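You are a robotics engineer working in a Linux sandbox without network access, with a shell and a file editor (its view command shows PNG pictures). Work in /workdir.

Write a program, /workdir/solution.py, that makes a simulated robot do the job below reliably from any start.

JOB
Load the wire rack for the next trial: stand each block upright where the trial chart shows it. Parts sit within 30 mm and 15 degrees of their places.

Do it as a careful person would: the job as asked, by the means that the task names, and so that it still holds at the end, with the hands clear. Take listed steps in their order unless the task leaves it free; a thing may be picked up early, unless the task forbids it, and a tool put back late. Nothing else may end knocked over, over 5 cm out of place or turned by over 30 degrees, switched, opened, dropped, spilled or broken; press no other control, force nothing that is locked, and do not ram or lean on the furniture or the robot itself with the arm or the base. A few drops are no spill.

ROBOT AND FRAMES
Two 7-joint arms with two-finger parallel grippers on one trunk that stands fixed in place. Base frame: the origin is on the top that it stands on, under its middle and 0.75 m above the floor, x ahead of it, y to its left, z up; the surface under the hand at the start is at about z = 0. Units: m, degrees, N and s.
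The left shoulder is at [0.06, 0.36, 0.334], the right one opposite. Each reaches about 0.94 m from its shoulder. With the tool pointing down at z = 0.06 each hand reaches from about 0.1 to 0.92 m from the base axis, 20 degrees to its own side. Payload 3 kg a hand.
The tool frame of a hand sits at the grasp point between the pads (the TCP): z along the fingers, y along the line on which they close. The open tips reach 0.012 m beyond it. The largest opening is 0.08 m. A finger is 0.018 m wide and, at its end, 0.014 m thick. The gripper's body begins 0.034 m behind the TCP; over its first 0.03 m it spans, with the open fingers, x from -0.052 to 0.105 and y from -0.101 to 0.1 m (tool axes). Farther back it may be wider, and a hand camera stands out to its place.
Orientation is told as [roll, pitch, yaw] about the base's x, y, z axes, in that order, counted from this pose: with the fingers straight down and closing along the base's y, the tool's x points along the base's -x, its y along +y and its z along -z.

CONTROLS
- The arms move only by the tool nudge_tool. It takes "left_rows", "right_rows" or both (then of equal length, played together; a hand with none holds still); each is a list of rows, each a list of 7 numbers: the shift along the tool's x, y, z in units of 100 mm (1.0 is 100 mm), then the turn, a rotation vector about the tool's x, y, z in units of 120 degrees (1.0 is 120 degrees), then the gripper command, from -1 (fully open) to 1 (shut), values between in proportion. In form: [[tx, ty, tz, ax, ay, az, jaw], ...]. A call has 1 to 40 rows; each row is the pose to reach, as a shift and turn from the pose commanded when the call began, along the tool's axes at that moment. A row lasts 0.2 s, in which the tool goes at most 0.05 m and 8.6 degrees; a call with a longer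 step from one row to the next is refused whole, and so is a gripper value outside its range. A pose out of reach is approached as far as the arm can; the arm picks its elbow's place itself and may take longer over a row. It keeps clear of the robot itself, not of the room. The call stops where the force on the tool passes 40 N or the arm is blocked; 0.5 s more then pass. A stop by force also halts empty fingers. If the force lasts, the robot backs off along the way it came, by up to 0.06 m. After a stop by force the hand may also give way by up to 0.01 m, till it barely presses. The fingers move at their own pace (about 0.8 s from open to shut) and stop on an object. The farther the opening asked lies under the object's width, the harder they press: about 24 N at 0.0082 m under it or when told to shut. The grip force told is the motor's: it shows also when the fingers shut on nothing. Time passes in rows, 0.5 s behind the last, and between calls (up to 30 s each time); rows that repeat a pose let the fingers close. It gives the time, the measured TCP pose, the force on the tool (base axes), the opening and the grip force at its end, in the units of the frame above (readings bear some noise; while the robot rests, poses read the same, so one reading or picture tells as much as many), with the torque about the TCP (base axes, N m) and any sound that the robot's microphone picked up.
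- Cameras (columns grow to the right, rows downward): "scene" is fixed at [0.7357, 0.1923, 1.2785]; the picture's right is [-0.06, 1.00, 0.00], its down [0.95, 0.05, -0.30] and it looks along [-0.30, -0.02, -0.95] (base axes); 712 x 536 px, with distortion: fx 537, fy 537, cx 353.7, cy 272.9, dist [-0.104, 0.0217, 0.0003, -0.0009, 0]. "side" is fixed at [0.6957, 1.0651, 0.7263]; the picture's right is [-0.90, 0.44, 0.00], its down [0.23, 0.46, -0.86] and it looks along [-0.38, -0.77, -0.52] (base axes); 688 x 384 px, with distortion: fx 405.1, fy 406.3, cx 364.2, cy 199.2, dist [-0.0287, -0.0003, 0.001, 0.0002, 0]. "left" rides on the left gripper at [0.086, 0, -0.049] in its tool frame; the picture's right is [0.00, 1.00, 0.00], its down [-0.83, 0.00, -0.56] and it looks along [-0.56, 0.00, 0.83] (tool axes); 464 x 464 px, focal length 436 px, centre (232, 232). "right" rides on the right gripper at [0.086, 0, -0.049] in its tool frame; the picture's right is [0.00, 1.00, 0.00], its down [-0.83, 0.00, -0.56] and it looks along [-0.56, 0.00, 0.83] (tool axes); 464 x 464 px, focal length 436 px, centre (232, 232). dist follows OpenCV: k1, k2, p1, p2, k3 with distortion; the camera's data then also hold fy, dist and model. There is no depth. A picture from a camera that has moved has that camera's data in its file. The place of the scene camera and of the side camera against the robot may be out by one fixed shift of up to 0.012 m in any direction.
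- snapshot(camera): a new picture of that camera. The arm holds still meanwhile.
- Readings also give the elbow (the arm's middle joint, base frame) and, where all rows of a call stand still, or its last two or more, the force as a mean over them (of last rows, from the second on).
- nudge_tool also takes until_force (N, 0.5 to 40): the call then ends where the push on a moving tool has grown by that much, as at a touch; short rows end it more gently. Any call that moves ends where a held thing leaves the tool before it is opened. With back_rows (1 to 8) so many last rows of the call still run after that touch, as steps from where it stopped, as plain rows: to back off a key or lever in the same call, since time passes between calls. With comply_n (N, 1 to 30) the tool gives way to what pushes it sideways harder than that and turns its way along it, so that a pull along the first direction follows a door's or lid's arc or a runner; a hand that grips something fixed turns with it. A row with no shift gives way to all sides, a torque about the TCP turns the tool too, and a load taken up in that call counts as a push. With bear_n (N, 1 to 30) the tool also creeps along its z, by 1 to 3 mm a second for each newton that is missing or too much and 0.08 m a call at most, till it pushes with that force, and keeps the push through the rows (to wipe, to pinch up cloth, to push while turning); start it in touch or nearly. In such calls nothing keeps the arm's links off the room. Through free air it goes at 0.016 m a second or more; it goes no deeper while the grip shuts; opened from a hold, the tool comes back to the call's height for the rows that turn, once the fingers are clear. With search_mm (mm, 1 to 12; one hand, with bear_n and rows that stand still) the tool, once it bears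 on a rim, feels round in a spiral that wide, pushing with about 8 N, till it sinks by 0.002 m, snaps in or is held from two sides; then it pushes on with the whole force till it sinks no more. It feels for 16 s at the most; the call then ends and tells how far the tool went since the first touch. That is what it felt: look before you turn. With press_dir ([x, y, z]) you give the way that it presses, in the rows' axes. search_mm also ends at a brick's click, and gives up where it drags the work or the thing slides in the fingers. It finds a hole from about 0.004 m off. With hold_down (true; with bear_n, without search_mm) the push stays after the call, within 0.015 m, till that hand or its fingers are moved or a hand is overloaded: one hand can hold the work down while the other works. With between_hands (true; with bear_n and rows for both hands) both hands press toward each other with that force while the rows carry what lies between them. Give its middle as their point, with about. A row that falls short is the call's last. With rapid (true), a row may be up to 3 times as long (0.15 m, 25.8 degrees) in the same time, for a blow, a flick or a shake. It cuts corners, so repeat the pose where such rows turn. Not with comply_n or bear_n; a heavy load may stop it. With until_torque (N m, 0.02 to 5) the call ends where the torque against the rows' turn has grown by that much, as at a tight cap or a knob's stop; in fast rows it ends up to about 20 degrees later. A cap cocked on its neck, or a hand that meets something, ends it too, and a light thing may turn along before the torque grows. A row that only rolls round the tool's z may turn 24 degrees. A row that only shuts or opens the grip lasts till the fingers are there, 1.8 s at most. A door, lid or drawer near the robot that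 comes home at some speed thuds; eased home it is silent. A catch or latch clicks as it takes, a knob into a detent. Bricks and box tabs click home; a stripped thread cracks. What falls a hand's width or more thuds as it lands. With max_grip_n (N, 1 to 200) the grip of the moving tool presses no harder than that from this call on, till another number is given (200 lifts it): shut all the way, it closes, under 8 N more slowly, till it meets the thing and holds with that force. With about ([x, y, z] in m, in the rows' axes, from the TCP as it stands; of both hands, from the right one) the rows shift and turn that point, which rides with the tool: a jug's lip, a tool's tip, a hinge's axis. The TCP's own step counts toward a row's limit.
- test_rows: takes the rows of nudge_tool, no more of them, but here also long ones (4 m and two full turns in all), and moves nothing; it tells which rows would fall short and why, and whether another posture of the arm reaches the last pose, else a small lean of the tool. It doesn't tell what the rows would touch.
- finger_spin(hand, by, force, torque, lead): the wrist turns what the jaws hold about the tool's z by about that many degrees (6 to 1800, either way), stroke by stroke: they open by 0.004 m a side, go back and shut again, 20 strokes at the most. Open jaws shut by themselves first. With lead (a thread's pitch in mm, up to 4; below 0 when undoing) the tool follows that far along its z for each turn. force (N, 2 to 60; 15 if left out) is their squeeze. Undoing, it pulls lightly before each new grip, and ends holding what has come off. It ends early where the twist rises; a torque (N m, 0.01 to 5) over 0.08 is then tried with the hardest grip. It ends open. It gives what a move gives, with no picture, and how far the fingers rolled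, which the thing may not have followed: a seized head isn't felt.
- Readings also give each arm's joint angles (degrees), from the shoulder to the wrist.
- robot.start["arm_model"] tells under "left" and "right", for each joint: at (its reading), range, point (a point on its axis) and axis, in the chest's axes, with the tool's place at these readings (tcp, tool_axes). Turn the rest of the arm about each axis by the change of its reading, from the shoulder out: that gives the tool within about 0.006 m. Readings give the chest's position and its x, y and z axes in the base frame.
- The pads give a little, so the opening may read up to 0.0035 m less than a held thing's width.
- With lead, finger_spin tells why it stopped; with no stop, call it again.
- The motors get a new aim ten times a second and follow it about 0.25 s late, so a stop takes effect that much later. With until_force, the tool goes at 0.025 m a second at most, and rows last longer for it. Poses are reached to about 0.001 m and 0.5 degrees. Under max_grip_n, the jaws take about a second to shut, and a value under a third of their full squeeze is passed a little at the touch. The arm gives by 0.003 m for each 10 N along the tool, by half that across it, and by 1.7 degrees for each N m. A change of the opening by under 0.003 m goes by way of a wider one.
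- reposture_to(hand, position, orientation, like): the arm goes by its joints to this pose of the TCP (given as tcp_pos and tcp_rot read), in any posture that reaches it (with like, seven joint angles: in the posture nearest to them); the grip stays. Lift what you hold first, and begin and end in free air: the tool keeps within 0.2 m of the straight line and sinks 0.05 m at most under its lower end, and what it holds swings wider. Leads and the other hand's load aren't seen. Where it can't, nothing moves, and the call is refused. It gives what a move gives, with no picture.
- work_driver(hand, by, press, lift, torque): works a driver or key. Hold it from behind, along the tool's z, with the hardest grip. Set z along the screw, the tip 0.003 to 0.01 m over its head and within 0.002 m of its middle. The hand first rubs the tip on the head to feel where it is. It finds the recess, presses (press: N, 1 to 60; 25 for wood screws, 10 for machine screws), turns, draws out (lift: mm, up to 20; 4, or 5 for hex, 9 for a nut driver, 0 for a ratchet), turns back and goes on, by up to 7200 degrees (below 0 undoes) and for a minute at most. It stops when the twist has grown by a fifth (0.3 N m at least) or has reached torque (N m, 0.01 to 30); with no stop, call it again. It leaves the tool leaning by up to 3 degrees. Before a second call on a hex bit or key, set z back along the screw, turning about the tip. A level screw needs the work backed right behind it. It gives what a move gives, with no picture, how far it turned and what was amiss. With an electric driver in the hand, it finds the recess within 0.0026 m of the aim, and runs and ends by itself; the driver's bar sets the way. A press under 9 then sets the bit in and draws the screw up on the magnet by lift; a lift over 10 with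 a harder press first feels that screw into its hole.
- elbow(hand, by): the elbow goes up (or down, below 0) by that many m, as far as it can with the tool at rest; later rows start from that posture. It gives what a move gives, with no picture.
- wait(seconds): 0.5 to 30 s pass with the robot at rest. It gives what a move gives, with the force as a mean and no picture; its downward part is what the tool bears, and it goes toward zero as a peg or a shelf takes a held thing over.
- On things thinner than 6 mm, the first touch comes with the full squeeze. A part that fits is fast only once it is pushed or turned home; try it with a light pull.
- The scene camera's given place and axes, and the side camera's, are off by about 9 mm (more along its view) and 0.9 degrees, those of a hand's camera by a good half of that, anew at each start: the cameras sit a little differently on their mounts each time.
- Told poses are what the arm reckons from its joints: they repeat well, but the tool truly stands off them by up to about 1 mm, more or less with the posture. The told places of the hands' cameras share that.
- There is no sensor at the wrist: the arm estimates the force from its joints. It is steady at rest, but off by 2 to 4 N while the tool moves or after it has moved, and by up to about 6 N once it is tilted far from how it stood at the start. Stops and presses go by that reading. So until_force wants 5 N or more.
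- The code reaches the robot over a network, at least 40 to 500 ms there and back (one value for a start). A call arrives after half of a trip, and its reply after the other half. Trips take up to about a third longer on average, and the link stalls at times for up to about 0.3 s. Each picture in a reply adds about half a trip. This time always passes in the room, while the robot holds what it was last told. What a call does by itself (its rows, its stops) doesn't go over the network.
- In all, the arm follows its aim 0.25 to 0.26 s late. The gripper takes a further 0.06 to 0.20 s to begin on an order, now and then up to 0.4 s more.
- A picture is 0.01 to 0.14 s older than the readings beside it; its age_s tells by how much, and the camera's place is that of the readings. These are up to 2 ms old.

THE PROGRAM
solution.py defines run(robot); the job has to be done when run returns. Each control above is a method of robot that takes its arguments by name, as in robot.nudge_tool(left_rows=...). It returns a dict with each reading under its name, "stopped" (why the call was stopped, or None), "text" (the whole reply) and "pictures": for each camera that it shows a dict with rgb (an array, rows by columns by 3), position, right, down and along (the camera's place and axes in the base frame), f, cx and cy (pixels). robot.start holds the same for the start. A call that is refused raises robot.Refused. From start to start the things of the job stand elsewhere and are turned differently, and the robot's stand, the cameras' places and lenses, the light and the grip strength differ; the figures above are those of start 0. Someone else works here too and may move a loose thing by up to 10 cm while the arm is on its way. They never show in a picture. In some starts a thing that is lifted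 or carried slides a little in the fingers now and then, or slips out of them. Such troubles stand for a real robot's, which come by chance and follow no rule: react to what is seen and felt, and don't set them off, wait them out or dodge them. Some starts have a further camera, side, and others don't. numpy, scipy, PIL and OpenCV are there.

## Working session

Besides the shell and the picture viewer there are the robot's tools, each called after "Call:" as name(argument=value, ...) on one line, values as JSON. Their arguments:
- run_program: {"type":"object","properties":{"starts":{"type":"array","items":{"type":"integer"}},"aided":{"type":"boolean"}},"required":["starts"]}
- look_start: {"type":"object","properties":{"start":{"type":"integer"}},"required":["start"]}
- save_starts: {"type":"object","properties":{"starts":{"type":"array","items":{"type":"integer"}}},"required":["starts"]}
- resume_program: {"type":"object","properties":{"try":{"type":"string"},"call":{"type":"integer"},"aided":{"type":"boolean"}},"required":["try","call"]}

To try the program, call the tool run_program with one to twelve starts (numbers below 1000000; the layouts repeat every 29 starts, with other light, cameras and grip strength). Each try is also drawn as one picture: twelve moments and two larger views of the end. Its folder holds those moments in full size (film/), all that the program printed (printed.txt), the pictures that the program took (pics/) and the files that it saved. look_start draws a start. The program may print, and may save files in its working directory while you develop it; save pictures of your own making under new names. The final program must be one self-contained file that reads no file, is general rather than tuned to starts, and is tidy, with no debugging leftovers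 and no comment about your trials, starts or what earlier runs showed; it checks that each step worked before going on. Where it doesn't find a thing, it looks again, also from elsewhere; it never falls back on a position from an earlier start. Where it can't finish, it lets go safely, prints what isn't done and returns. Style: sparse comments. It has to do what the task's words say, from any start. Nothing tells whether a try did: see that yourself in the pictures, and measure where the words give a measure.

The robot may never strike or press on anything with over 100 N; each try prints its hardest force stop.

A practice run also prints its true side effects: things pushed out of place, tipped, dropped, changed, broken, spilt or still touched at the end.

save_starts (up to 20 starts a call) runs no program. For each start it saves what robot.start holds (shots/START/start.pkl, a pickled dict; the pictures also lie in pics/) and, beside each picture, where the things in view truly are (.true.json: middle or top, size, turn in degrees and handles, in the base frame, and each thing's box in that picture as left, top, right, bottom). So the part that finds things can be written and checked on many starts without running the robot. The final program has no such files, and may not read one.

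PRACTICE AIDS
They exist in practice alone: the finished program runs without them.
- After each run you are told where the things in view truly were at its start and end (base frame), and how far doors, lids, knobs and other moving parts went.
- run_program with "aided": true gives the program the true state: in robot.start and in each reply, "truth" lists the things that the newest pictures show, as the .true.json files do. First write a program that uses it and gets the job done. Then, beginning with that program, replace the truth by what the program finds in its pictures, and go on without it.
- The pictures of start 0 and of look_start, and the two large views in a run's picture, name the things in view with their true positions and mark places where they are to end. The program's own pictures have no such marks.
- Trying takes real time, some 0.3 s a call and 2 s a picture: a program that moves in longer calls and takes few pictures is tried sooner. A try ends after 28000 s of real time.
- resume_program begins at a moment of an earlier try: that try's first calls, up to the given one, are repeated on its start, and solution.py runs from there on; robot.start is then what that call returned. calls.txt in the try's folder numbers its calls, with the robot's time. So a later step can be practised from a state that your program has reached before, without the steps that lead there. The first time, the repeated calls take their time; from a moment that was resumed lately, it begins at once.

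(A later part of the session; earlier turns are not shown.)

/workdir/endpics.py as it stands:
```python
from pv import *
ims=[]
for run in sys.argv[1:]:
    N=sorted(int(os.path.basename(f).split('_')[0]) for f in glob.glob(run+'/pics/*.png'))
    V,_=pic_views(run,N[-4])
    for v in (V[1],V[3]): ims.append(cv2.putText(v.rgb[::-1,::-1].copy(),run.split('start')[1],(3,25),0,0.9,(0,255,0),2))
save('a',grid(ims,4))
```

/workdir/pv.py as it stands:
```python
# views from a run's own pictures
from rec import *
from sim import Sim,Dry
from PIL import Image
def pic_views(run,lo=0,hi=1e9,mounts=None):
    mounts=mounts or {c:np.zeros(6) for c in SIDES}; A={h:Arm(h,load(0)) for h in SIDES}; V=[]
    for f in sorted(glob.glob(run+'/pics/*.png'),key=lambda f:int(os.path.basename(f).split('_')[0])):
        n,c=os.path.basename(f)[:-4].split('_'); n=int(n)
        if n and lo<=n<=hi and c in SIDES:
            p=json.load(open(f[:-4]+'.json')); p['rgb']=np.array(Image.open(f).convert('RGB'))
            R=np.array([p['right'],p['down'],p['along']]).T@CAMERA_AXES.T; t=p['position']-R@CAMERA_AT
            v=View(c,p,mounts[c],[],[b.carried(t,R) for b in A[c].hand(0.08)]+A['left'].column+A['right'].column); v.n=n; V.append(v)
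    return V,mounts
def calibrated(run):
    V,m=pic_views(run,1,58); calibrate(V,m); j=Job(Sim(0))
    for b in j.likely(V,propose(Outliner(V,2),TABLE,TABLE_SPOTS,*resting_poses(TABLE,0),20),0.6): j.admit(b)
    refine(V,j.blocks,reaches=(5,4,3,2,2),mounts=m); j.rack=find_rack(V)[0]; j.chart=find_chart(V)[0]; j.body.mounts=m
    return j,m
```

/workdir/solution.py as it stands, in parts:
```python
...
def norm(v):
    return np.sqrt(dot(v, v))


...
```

Call:
run_program(starts=[170,171,147,149,151,153,156,158])

```text
start 170: the program ran to its end; ended at 1221 s after 430 calls; force stops 0; side effects: none; picture: runs/024_start170/film.png
truly, at the start (base frame, m): block middle [0.361, -0.079, 0.052], turned 101.0 degrees; block middle [0.26, -0.123, 0.052], turned 154.0 degrees; block middle [0.348, -0.194, 0.052], turned 174.0 degrees; block middle [0.456, 0.408, 0.052], turned -96.0 degrees; block middle [0.198, -0.348, 0.05], turned 3.0 degrees; block middle [0.206, 0.514, 0.054], turned 53.0 degrees; block middle [0.293, 0.25, 0.053], turned -52.0 degrees; block middle [0.519, 0.25, 0.265], turned 8.0 degrees; block middle [0.173, -0.257, 0.052], turned 13.0 degrees; block middle [0.313, 0.468, 0.05], turned 82.0 degrees; block middle [0.165, 0.211, 0.051], turned -119.0 degrees; block middle [0.304, 0.085, 0.052], turned 41.0 degrees; wire basket rack middle [0.523, 0.101, 0.24], turned 1.0 degrees; depth camera head middle [0.359, 0.856, 0.536], turned to 0.3 degrees (shut -27.0, open 10.0); depth camera middle [0.359, 0.864, 0.475], turned -1.0 degrees; table monitor screen middle [0.762, 0.157, 0.329], turned to 0.1 degrees (shut -12.0, open 4.0)
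truly, at the end (base frame, m): block middle [0.535, 0.252, 0.469], turned 90.0 degrees; block middle [0.537, 0.153, 0.469], turned -90.0 degrees; block middle [0.536, 0.053, 0.469], turned 0.0 degrees; block middle [0.537, -0.048, 0.469], turned 0.0 degrees; block middle [0.515, 0.238, 0.261], turned -90.0 degrees; block middle [0.521, 0.149, 0.264], turned 91.0 degrees; block middle [0.522, 0.056, 0.263], turned 0.0 degrees; block middle [0.522, -0.039, 0.265], turned -4.0 degrees; block middle [0.509, 0.244, 0.057], turned 95.0 degrees; block middle [0.509, 0.149, 0.055], turned -90.0 degrees; block middle [0.509, 0.055, 0.057], turned 91.0 degrees; block middle [0.509, -0.039, 0.058], turned -5.0 degrees; depth camera head middle [0.359, 0.856, 0.536], turned to 0.3 degrees (shut -27.0, open 10.0); depth camera middle [0.359, 0.864, 0.475], turned -1.0 degrees
truly, parts that move: depth camera head turns from -27 (shut) to 10 (open) degrees: 0.3 at the start, 0.3 to 0.3 on the way, 0.3 at the end; table monitor screen turns from -12 (shut) to 4 (open) degrees: 0.1 at the start, 0.1 to 0.1 on the way, 0.1 at the end; back monitor screen turns from -12 (shut) to 4 (open) degrees: 0 at the start, 0 to 0 on the way, 0 at the end; table monitor power key slides from 0 (shut) to 2 (open) mm: -0 at the start, -0 to -0 on the way, -0 at the end
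The block for place 3 of the bottom shelf: it is not seen where it should be
All blocks stand where the chart shows them.

start 171: the program ran to its end; ended at 2646 s after 964 calls; force stops 0; side effects: none; picture: runs/024_start171/film.png
truly, at the start (base frame, m): block middle [0.125, -0.107, 0.052], turned 32.0 degrees; block middle [0.293, 0.313, 0.052], turned -83.0 degrees; block middle [0.326, -0.413, 0.052], turned -17.0 degrees; block middle [0.546, 0.314, 0.052], turned -85.0 degrees; block middle [0.221, -0.478, 0.05], turned 68.0 degrees; block middle [0.18, 0.296, 0.054], turned 160.0 degrees; block middle [0.218, -0.013, 0.053], turned 8.0 degrees; block middle [0.519, 0.15, 0.265], turned 8.0 degrees; block middle [0.272, -0.259, 0.052], turned -88.0 degrees; block middle [0.358, 0.202, 0.05], turned -34.0 degrees; block middle [0.354, -0.041, 0.051], turned -152.0 degrees; block middle [0.29, -0.159, 0.052], turned -63.0 degrees; table monitor power key middle [0.735, -0.189, 0.169], slid to -0.0 (shut 0.0, open 0.002); depth camera head middle [0.359, 0.756, 0.536], turned to 0.3 degrees (shut -27.0, open 10.0); depth camera middle [0.359, 0.764, 0.475], turned -1.0 degrees; trial chart middle [0.668, -0.521, 0.124], turned -125.0 degrees
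truly, at the end (base frame, m): block middle [0.531, 0.153, 0.469], turned 91.0 degrees; block middle [0.529, 0.054, 0.469], turned 90.0 degrees; block middle [0.532, -0.048, 0.469], turned 91.0 degrees; block middle [0.535, -0.146, 0.469], turned -89.0 degrees; block middle [0.516, 0.144, 0.261], turned -84.0 degrees; block middle [0.509, 0.05, 0.265], turned 1.0 degrees; block middle [0.513, -0.043, 0.264], turned -89.0 degrees; block middle [0.524, -0.139, 0.265], turned -3.0 degrees; block middle [0.502, 0.143, 0.058], turned 96.0 degrees; block middle [0.505, 0.049, 0.056], turned -90.0 degrees; block middle [0.507, -0.043, 0.057], turned -89.0 degrees; block middle [0.511, -0.138, 0.058], turned -4.0 degrees; depth camera head middle [0.359, 0.756, 0.536], turned to 0.3 degrees (shut -27.0, open 10.0); depth camera middle [0.359, 0.764, 0.475], turned -1.0 degrees; back monitor screen middle [0.316, 0.773, 0.307], turned to 0.0 degrees (shut -12.0, open 4.0)
truly, parts that move: table monitor power key slides from 0 (shut) to 2 (open) mm: -0 at the start, -0 to -0 on the way, -0 at the end; depth camera head turns from -27 (shut) to 10 (open) degrees: 0.3 at the start, 0.3 to 0.3 on the way, 0.3 at the end; back monitor screen turns from -12 (shut) to 4 (open) degrees: 0 at the start, 0 to 0 on the way, 0 at the end; table monitor screen turns from -12 (shut) to 4 (open) degrees: 0.1 at the start, 0.1 to 0.1 on the way, 0.1 at the end
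The block for place 1 of the middle shelf: it is not seen where it should be
The block for place 3 of the middle shelf: it has left the hand
The block for place 1 of the bottom shelf: it is not seen where it should be
The block for place 1 of the bottom shelf: it has left the hand
The block for place 1 of the bottom shelf: it is not seen where it should be
The block for place 1 of the bottom shelf: it is not seen where it should be
The block for place 1 of the bottom shelf: it is not seen where it should be
The block for place 1 of the bottom shelf: it has left the hand
The block for place 1 of the bottom shelf: it is not seen where it should be
The block for place 1 of the bottom shelf: it is not seen where it should be
The block for place 1 of the bottom shelf: stopped in row 11 (left hand): the held thing left the tool; the commanded pose is now the measured one
The block for place 1 of the bottom shelf: it is not seen where it should be
All blocks stand where the chart shows them.

start 147: the program ran to its end; ended at 1903 s after 753 calls; force stops 0; side effects: none; picture: runs/024_start147/film.png
truly, at the start (base frame, m): block middle [0.307, -0.116, 0.052], turned -77.0 degrees; block middle [0.312, 0.227, 0.052], turned -129.0 degrees; block middle [0.204, -0.44, 0.052], turned 140.0 degrees; block middle [0.546, 0.423, 0.052], turned -51.0 degrees; block middle [0.19, -0.232, 0.05], turned 18.0 degrees; block middle [0.322, 0.493, 0.054], turned -126.0 degrees; block middle [0.432, 0.419, 0.053], turned 130.0 degrees; block middle [0.519, 0.2, 0.265], turned 8.0 degrees; block middle [0.298, -0.326, 0.052], turned 34.0 degrees; block middle [0.214, 0.254, 0.05], turned 18.0 degrees; block middle [0.2, -0.084, 0.051], turned -179.0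 degrees; block middle [0.283, 0.041, 0.052], turned 52.0 degrees; wire basket rack middle [0.523, 0.051, 0.24], turned 1.0 degrees; table monitor screen middle [0.762, 0.107, 0.329], turned to 0.1 degrees (shut -12.0, open 4.0); depth camera head middle [0.359, 0.806, 0.536], turned to 0.3 degrees (shut -27.0, open 10.0); depth camera middle [0.359, 0.814, 0.475], turned -1.0 degrees
truly, at the end (base frame, m): block middle [0.532, 0.201, 0.469], turned 1.0 degrees; block middle [0.534, 0.1, 0.469], turned 91.0 degrees; block middle [0.535, -0.001, 0.469], turned 91.0 degrees; block middle [0.538, -0.101, 0.469], turned 1.0 degrees; block middle [0.513, 0.186, 0.261], turned -89.0 degrees; block middle [0.521, 0.097, 0.264], turned -89.0 degrees; block middle [0.521, 0.003, 0.264], turned -89.0 degrees; block middle [0.524, -0.091, 0.265], turned -4.0 degrees; block middle [0.508, 0.191, 0.057], turned -84.0 degrees; block middle [0.508, 0.097, 0.056], turned -89.0 degrees; block middle [0.506, 0.003, 0.057], turned -89.0 degrees; block middle [0.506, -0.091, 0.058], turned 86.0 degrees; depth camera head middle [0.359, 0.806, 0.536], turned to 0.3 degrees (shut -27.0, open 10.0); depth camera middle [0.359, 0.814, 0.475], turned -1.0 degrees
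truly, parts that move: table monitor screen turns from -12 (shut) to 4 (open) degrees: 0.1 at the start, 0.1 to 0.1 on the way, 0.1 at the end; depth camera head turns from -27 (shut) to 10 (open) degrees: 0.3 at the start, 0.3 to 0.3 on the way, 0.3 at the end; back monitor screen turns from -12 (shut) to 4 (open) degrees: 0 at the start, 0 to 0 on the way, 0 at the end; table monitor power key slides from 0 (shut) to 2 (open) mm: -0 at the start, -0 to -0 on the way, -0 at the end
The block for place 3 of the middle shelf: it is not seen where it should be
The block for place 3 of the middle shelf: it is not seen where it should be
The block for place 1 of the bottom shelf: it is not seen where it should be
The block for place 2 of the bottom shelf: it has left the hand
The block for place 3 of the top shelf: it has left the hand
All blocks stand where the chart shows them.

start 149: the program ran to its end; ended at 1404 s after 570 calls; force stops 0; side effects: none; picture: runs/024_start149/film.png
truly, at the start (base frame, m): block middle [0.134, -0.068, 0.052], turned -131.0 degrees; block middle [0.38, 0.337, 0.052], turned -16.0 degrees; block middle [0.189, -0.253, 0.052], turned 10.0 degrees; block middle [0.554, 0.521, 0.052], turned -94.0 degrees; block middle [0.114, 0.079, 0.05], turned 99.0 degrees; block middle [0.048, 0.498, 0.054], turned 180.0 degrees; block middle [0.255, 0.589, 0.053], turned 179.0 degrees; block middle [0.519, 0.35, 0.265], turned 8.0 degrees; block middle [0.373, -0.075, 0.052], turned 110.0 degrees; block middle [0.355, 0.554, 0.05], turned 157.0 degrees; block middle [0.212, 0.289, 0.051], turned -178.0 degrees; block middle [0.368, 0.196, 0.052], turned 91.0 degrees; wire basket rack middle [0.523, 0.201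, 0.24], turned 1.0 degrees; table monitor screen middle [0.762, 0.257, 0.329], turned to 0.1 degrees (shut -12.0, open 4.0); table monitor power key middle [0.735, 0.011, 0.169], slid to -0.0 (shut 0.0, open 0.002)
truly, at the end (base frame, m): block middle [0.533, 0.352, 0.469], turned 1.0 degrees; block middle [0.534, 0.252, 0.469], turned 0.0 degrees; block middle [0.535, 0.152, 0.469], turned 91.0 degrees; block middle [0.539, 0.053, 0.469], turned 1.0 degrees; block middle [0.52, 0.344, 0.261], turned -84.0 degrees; block middle [0.523, 0.25, 0.264], turned -89.0 degrees; block middle [0.514, 0.156, 0.264], turned -5.0 degrees; block middle [0.523, 0.061, 0.265], turned -4.0 degrees; block middle [0.503, 0.345, 0.058], turned 6.0 degrees; block middle [0.502, 0.25, 0.056], turned -84.0 degrees; block middle [0.507, 0.156, 0.057], turned 1.0 degrees; block middle [0.51, 0.061, 0.058], turned -4.0 degrees
truly, parts that move: table monitor screen turns from -12 (shut) to 4 (open) degrees: 0.1 at the start, 0.1 to 0.1 on the way, 0.1 at the end; table monitor power key slides from 0 (shut) to 2 (open) mm: -0 at the start, -0 to -0 on the way, -0 at the end; depth camera head turns from -27 (shut) to 10 (open) degrees: 0.3 at the start, 0.3 to 0.3 on the way, 0.3 at the end; back monitor screen turns from -12 (shut) to 4 (open) degrees: 0 at the start, 0 to 0 on the way, 0 at the end
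The block for place 3 of the middle shelf: it is not seen where it should be
The block for place 3 of the middle shelf: it is not seen where it should be
All blocks stand where the chart shows them.

start 151: the program ran to its end; ended at 1301 s after 545 calls; force stops 0; side effects: none; picture: runs/024_start151/film.png
truly, at the start (base frame, m): block middle [0.203, -0.268, 0.052], turned -153.0 degrees; block middle [0.359, 0.025, 0.052], turned 173.0 degrees; block middle [0.366, -0.189, 0.052], turned -17.0 degrees; block middle [0.527, 0.391, 0.052], turned 179.0 degrees; block middle [0.227, -0.434, 0.05], turned -58.0 degrees; block middle [0.322, 0.328, 0.054], turned -91.0 degrees; block middle [0.169, 0.208, 0.053], turned 15.0 degrees; block middle [0.519, 0.15, 0.265], turned 8.0 degrees; block middle [0.337, -0.278, 0.052], turned -95.0 degrees; block middle [0.378, 0.23, 0.05], turned -36.0 degrees; block middle [0.157, 0.074, 0.051], turned 178.0 degrees; block middle [0.267, 0.025, 0.052], turned -117.0 degrees; wire basket rack middle [0.523, 0.001, 0.24], turned 1.0 degrees; table monitor screen middle [0.762, 0.057, 0.329], turned to 0.1 degrees (shut -12.0, open 4.0); depth camera head middle [0.359, 0.756, 0.536], turned to 0.3 degrees (shut -27.0, open 10.0); depth camera middle [0.359, 0.764, 0.475], turned -1.0 degrees
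truly, at the end (base frame, m): block middle [0.531, 0.15, 0.469], turned 1.0 degrees; block middle [0.534, 0.05, 0.469], turned 90.0 degrees; block middle [0.535, -0.05, 0.469], turned 1.0 degrees; block middle [0.535, -0.15, 0.469], turned -90.0 degrees; block middle [0.52, 0.141, 0.261], turned 96.0 degrees; block middle [0.519, 0.047, 0.265], turned 1.0 degrees; block middle [0.518, -0.047, 0.264], turned -89.0 degrees; block middle [0.52, -0.142, 0.265], turned -4.0 degrees; block middle [0.504, 0.142, 0.058], turned 6.0 degrees; block middle [0.499, 0.046, 0.056], turned 90.0 degrees; block middle [0.499, -0.048, 0.057], turned 0.0 degrees; block middle [0.502, -0.137, 0.059], turned -180.0 degrees; depth camera head middle [0.359, 0.756, 0.536], turned to 0.3 degrees (shut -27.0, open 10.0); depth camera middle [0.359, 0.764, 0.475], turned -1.0 degrees; back monitor screen middle [0.316, 0.773, 0.307], turned to 0.0 degrees (shut -12.0, open 4.0)
truly, parts that move: table monitor screen turns from -12 (shut) to 4 (open) degrees: 0.1 at the start, 0.1 to 0.1 on the way, 0.1 at the end; depth camera head turns from -27 (shut) to 10 (open) degrees: 0.3 at the start, 0.3 to 0.3 on the way, 0.3 at the end; back monitor screen turns from -12 (shut) to 4 (open) degrees: 0 at the start, 0 to 0 on the way, 0 at the end; table monitor power key slides from 0 (shut) to 2 (open) mm: -0 at the start, -0 to -0 on the way, -0 at the end
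The block for place 2 of the middle shelf: it has slid in the fingers
The block for place 1 of the bottom shelf: it is not seen where it should be
The block for place 2 of the top shelf: the fingers missed it
All blocks stand where the chart shows them.

start 153: the program ran to its end; ended at 1394 s after 497 calls; force stops 0; side effects: none; picture: runs/024_start153/film.png
truly, at the start (base frame, m): block middle [0.305, 0.009, 0.052], turned -134.0 degrees; block middle [0.197, 0.416, 0.052], turned 0.0 degrees; block middle [0.099, -0.155, 0.052], turned -103.0 degrees; block middle [0.526, 0.431, 0.052], turned 172.0 degrees; block middle [0.303, -0.349, 0.05], turned 133.0 degrees; block middle [0.204, 0.318, 0.054], turned 106.0 degrees; block middle [0.256, 0.499, 0.053], turned -128.0 degrees; block middle [0.519, 0.25, 0.265], turned 8.0 degrees; block middle [0.333, -0.189, 0.052], turned 118.0 degrees; block middle [0.352, 0.213, 0.05], turned -175.0 degrees; block middle [0.143, 0.054, 0.051], turned 166.0 degrees; block middle [0.222, 0.154, 0.052], turned -55.0 degrees; wire basket rack middle [0.523, 0.101, 0.24], turned 1.0 degrees; depth camera head middle [0.359, 0.856, 0.536], turned to 0.3 degrees (shut -27.0, open 10.0); depth camera middle [0.359, 0.864, 0.475], turned -1.0 degrees
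truly, at the end (base frame, m): block middle [0.536, 0.252, 0.469], turned 0.0 degrees; block middle [0.537, 0.152, 0.469], turned -89.0 degrees; block middle [0.537, 0.052, 0.469], turned 0.0 degrees; block middle [0.538, -0.047, 0.469], turned -89.0 degrees; block middle [0.519, 0.242, 0.261], turned 6.0 degrees; block middle [0.514, 0.148, 0.265], turned 0.0 degrees; block middle [0.523, 0.056, 0.263], turned 1.0 degrees; block middle [0.522, -0.038, 0.265], turned -4.0 degrees; block middle [0.505, 0.242, 0.058], turned 5.0 degrees; block middle [0.503, 0.149, 0.056], turned 91.0 degrees; block middle [0.5, 0.055, 0.057], turned 90.0 degrees; block middle [0.507, -0.035, 0.058], turned -179.0 degrees; depth camera head middle [0.359, 0.856, 0.536], turned to 0.3 degrees (shut -27.0, open 10.0); depth camera middle [0.359, 0.864, 0.475], turned -1.0 degrees
truly, parts that move: depth camera head turns from -27 (shut) to 10 (open) degrees: 0.3 at the start, 0.3 to 0.3 on the way, 0.3 at the end; back monitor screen turns from -12 (shut) to 4 (open) degrees: 0 at the start, 0 to 0 on the way, 0 at the end; table monitor screen turns from -12 (shut) to 4 (open) degrees: 0.1 at the start, 0.1 to 0.1 on the way, 0.1 at the end; table monitor power key slides from 0 (shut) to 2 (open) mm: -0 at the start, -0 to -0 on the way, -0 at the end
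The block for place 3 of the middle shelf: it is not seen where it should be
All blocks stand where the chart shows them.

start 156: the program ran to its end; ended at 2175 s after 837 calls; force stops 0; side effects: none; picture: runs/024_start156/film.png
truly, at the start (base frame, m): block middle [0.318, 0.195, 0.052], turned -121.0 degrees; block middle [0.179, 0.557, 0.052], turned -57.0 degrees; block middle [0.248, 0.067, 0.052], turned 31.0 degrees; block middle [0.547, 0.714, 0.052], turned -48.0 degrees; block middle [0.214, -0.095, 0.05], turned 135.0 degrees; block middle [0.342, 0.55, 0.054], turned -166.0 degrees; block middle [0.173, 0.712, 0.053], turned -83.0 degrees; block middle [0.519, 0.55, 0.265], turned 8.0 degrees; block middle [0.294, 0.33, 0.052], turned 81.0 degrees; block middle [0.393, 0.739, 0.05], turned 32.0 degrees; block middle [0.169, 0.191, 0.051], turned -50.0 degrees; block middle [0.178, 0.464, 0.052], turned 74.0 degrees; wire basket rack middle [0.523, 0.401, 0.24], turned 1.0 degrees
truly, at the end (base frame, m): block middle [0.534, 0.551, 0.469], turned -90.0 degrees; block middle [0.533, 0.451, 0.469], turned 1.0 degrees; block middle [0.536, 0.351, 0.469], turned -90.0 degrees; block middle [0.535, 0.252, 0.469], turned 1.0 degrees; block middle [0.52, 0.543, 0.261], turned -84.0 degrees; block middle [0.512, 0.449, 0.265], turned -89.0 degrees; block middle [0.515, 0.355, 0.264], turned -89.0 degrees; block middle [0.522, 0.26, 0.265], turned -4.0 degrees; block middle [0.506, 0.542, 0.058], turned 5.0 degrees; block middle [0.499, 0.448, 0.056], turned 86.0 degrees; block middle [0.509, 0.353, 0.057], turned -90.0 degrees; block middle [0.507, 0.264, 0.058], turned -179.0 degrees
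truly, parts that move: table monitor screen turns from -12 (shut) to 4 (open) degrees: 0.1 at the start, 0.1 to 0.1 on the way, 0.1 at the end; depth camera head turns from -27 (shut) to 10 (open) degrees: 0.3 at the start, 0.3 to 0.3 on the way, 0.3 at the end; back monitor screen turns from -12 (shut) to 4 (open) degrees: 0 at the start, 0 to 0 on the way, 0 at the end; table monitor power key slides from 0 (shut) to 2 (open) mm: -0 at the start, -0 to -0 on the way, -0 at the end
The block for place 2 of the top shelf: the fingers missed it
The block for place 3 of the top shelf: stopped in row 10 (left hand): the held thing left the tool; the commanded pose is now the measured one
The block for place 3 of the top shelf: it has slid in the fingers
The block for place 2 of the middle shelf: it is not seen where it should be
The block for place 2 of the bottom shelf: it is not seen where it should be
All blocks stand where the chart shows them.

start 158: the program ran to its end; ended at 1862 s after 743 calls; force stops 0; side effects: none; picture: runs/024_start158/film.png
truly, at the start (base frame, m): block middle [0.206, 0.115, 0.052], turned -53.0 degrees; block middle [0.197, 0.272, 0.052], turned 112.0 degrees; block middle [0.208, -0.209, 0.052], turned 174.0 degrees; block middle [0.559, 0.387, 0.052], turned 93.0 degrees; block middle [0.253, -0.353, 0.05], turned 103.0 degrees; block middle [0.239, 0.454, 0.054], turned -134.0 degrees; block middle [0.371, 0.175, 0.053], turned -111.0 degrees; block middle [0.469, 0.028, 0.268], turned -37.0 degrees; block middle [0.363, -0.061, 0.052], turned 154.0 degrees; block middle [0.361, 0.263, 0.05], turned -167.0 degrees; block middle [0.339, 0.074, 0.051], turned -165.0 degrees; block middle [0.345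, -0.178, 0.052], turned 19.0 degrees; wire basket rack middle [0.523, 0.051, 0.24], turned 1.0 degrees; depth camera middle [0.359, 0.814, 0.475], turned -1.0 degrees; depth camera head middle [0.359, 0.806, 0.536], turned to 0.3 degrees (shut -27.0, open 10.0); back monitor screen middle [0.316, 0.823, 0.307], turned to 0.0 degrees (shut -12.0, open 4.0)
truly, at the end (base frame, m): block middle [0.537, 0.203, 0.468], turned 90.0 degrees; block middle [0.536, 0.102, 0.469], turned 1.0 degrees; block middle [0.539, 0.002, 0.469], turned -89.0 degrees; block middle [0.537, -0.098, 0.469], turned 1.0 degrees; block middle [0.522, 0.194, 0.261], turned -84.0 degrees; block middle [0.524, 0.1, 0.264], turned 1.0 degrees; block middle [0.522, 0.005, 0.263], turned 91.0 degrees; block middle [0.526, -0.089, 0.265], turned -4.0 degrees; block middle [0.507, 0.193, 0.058], turned -175.0 degrees; block middle [0.508, 0.1, 0.056], turned -90.0 degrees; block middle [0.51, 0.005, 0.056], turned -89.0 degrees; block middle [0.512, -0.089, 0.058], turned 86.0 degrees; depth camera head middle [0.359, 0.806, 0.536], turned to 0.3 degrees (shut -27.0, open 10.0); depth camera middle [0.359, 0.814, 0.475], turned -1.0 degrees
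truly, parts that move: depth camera head turns from -27 (shut) to 10 (open) degrees: 0.3 at the start, 0.3 to 0.3 on the way, 0.3 at the end; back monitor screen turns from -12 (shut) to 4 (open) degrees: 0 at the start, 0 to 0 on the way, 0 at the end; table monitor screen turns from -12 (shut) to 4 (open) degrees: 0.1 at the start, 0.1 to 0.1 on the way, 0.1 at the end; table monitor power key slides from 0 (shut) to 2 (open) mm: -0 at the start, -0 to -0 on the way, -0 at the end
The block for place 1 of the bottom shelf: stopped in row 12 (left hand): the held thing left the tool; the commanded pose is now the measured one
The block for place 1 of the bottom shelf: it is not seen where it should be
The block for place 1 of the bottom shelf: stopped in row 8 (right hand): the held thing left the tool; the commanded pose is now the measured one
The block for place 4 of the top shelf: it has left the hand
All blocks stand where the chart shows them.
```

```bash
cd /workdir; cmp solution.py runs/024_start170/solution.py && echo same; python endpics.py runs/024_start{170,171,147,149,151,153,156,158}; python - <<'EOF'
import cv2,numpy as np
a=cv2.imread('/workdir/v/a.png'); cv2.imwrite('/workdir/v/e1.png',cv2.resize(a,None,fx=0.75,fy=0.75,interpolation=cv2.INTER_AREA))
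E={170:(.101,[.535,.252,.537,.153,.536,.053,.537,-.048,.515,.238,.521,.149,.522,.056,.522,-.039,.509,.244,.509,.149,.509,.055,.509,-.039]),
171:(.001,[.531,.153,.529,.054,.532,-.048,.535,-.146,.516,.144,.509,.05,.513,-.043,.524,-.139,.502,.143,.505,.049,.507,-.043,.511,-.138]),
147:(.051,[.532,.201,.534,.1,.535,-.001,.538,-.101,.513,.186,.521,.097,.521,.003,.524,-.091,.508,.191,.508,.097,.506,.003,.506,-.091]),
149:(.201,[.533,.352,.534,.252,.535,.152,.539,.053,.52,.344,.523,.25,.514,.156,.523,.061,.503,.345,.502,.25,.507,.156,.51,.061]),
151:(.001,[.531,.15,.534,.05,.535,-.05,.535,-.15,.52,.141,.519,.047,.518,-.047,.52,-.142,.504,.142,.499,.046,.499,-.048,.502,-.137]),
153:(.101,[.536,.252,.537,.152,.537,.052,.538,-.047,.519,.242,.514,.148,.523,.056,.522,-.038,.505,.242,.503,.149,.5,.055,.507,-.035]),
156:(.401,[.534,.551,.533,.451,.536,.351,.535,.252,.52,.543,.512,.449,.515,.355,.522,.26,.506,.542,.499,.448,.509,.353,.507,.264]),
158:(.051,[.537,.203,.536,.102,.539,.002,.537,-.098,.522,.194,.524,.1,.522,.005,.526,-.089,.507,.193,.508,.1,.51,.005,.512,-.089])}
for n,(y0,p) in E.items():
    T=np.array([(x,y0+d) for x in (.535,.52,.505) for d in (.15,.05,-.05,-.15)]); print(n,round(1000*np.linalg.norm(np.reshape(p,(12,2))-T,axis=1).max()),'mm')
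EOF
for r in runs/024_*; do echo $r drops $(grep -c "left the" $r/printed.txt) slid $(grep -c slid $r/printed.txt) missed $(grep -c missed $r/printed.txt) unseen $(grep -c "not seen" $r/printed.txt); done; grep -n "#" solution.py | cut -c1-140
```

```text
same
170 14 mm
171 13 mm
147 17 mm
149 11 mm
151 12 mm
153 14 mm
156 13 mm
158 12 mm
runs/024_start147 drops 2 slid 0 missed 0 unseen 3
runs/024_start149 drops 0 slid 0 missed 0 unseen 2
runs/024_start151 drops 0 slid 1 missed 1 unseen 1
runs/024_start153 drops 0 slid 0 missed 0 unseen 1
runs/024_start156 drops 1 slid 1 missed 1 unseen 2
runs/024_start158 drops 3 slid 0 missed 0 unseen 1
runs/024_start170 drops 0 slid 0 missed 0 unseen 1
runs/024_start171 drops 4 slid 0 missed 0 unseen 8
23:# ---------------------------------------------------------------- geometry
148:# ---------------------------------------------------------------- the robot's body
152:# link, centre in that link's frame, radius
199:        self.high[3], self.low[5] = np.radians([-30, 38])  # short of a straight elbow and a folded wrist
290:# ---------------------------------------------------------------- seeing boxes
475:    step = np.clip(contrast / (2 * top + 1e-6), 0, 1)  # a wire looks the same on both sides
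599:# ---------------------------------------------------------------- the rack and the chart
601:# Measures of the rack in its own frame: x to the back, y to the robot's left, z up the posts.
606:# Measures of the chart from the middle of its tiles: x to its right, y up the card, z out of it.
613:    # ends, radius and weight of the rods that show best; the two posts come first
742:# ---------------------------------------------------------------- reading colours and numbers
810:        self.close_match = -0.35 if norm(self.tint[:3]) > 0.25 else -0.76  # much on the table looks white or black
862:# ---------------------------------------------------------------- planning moves
969:# The least and most that a hand has gone at three points of its way from a block:
970:# back, aside, up, share of the lean taken back, swing
1214:# ---------------------------------------------------------------- driving the robot
1329:# ---------------------------------------------------------------- keeping track of the table
1331:# camera place, heading and angle from straight down, for the left arm; the right arm mirrors them
1407:    # -------- moving an empty hand
1414:            goal.effort += 1.5 * np.maximum(abs(goal.q[:, 2]) - np.pi / 2, 0)  # keeps the upper arm from rolling over
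1442:    # -------- taking pictures
1478:    # -------- finding things
1621:    # -------- telling the blocks apart
1682:# ---------------------------------------------------------------- the job
1685:# the opening beyond the block's width, the hand's shift and turn against its faces, price
1751:    # -------- choosing what to move
1949:    # -------- moving a block
```

View /workdir/v/e1.png

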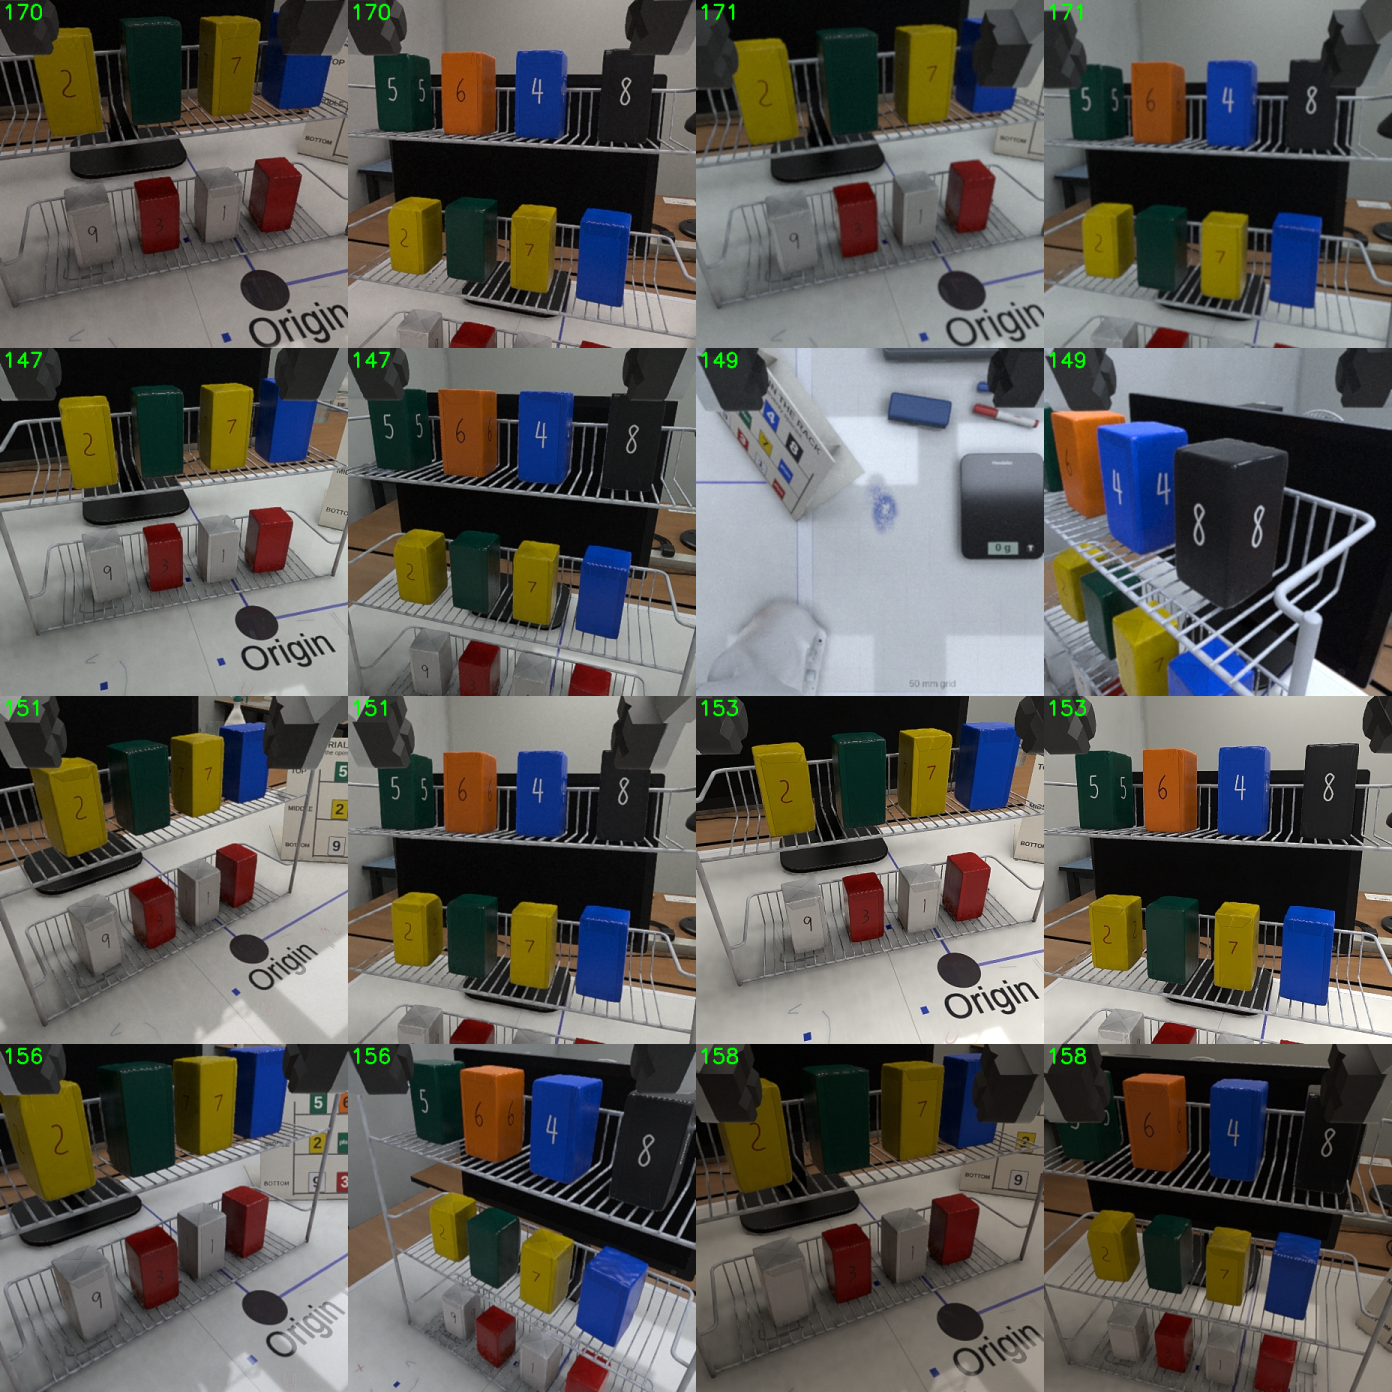

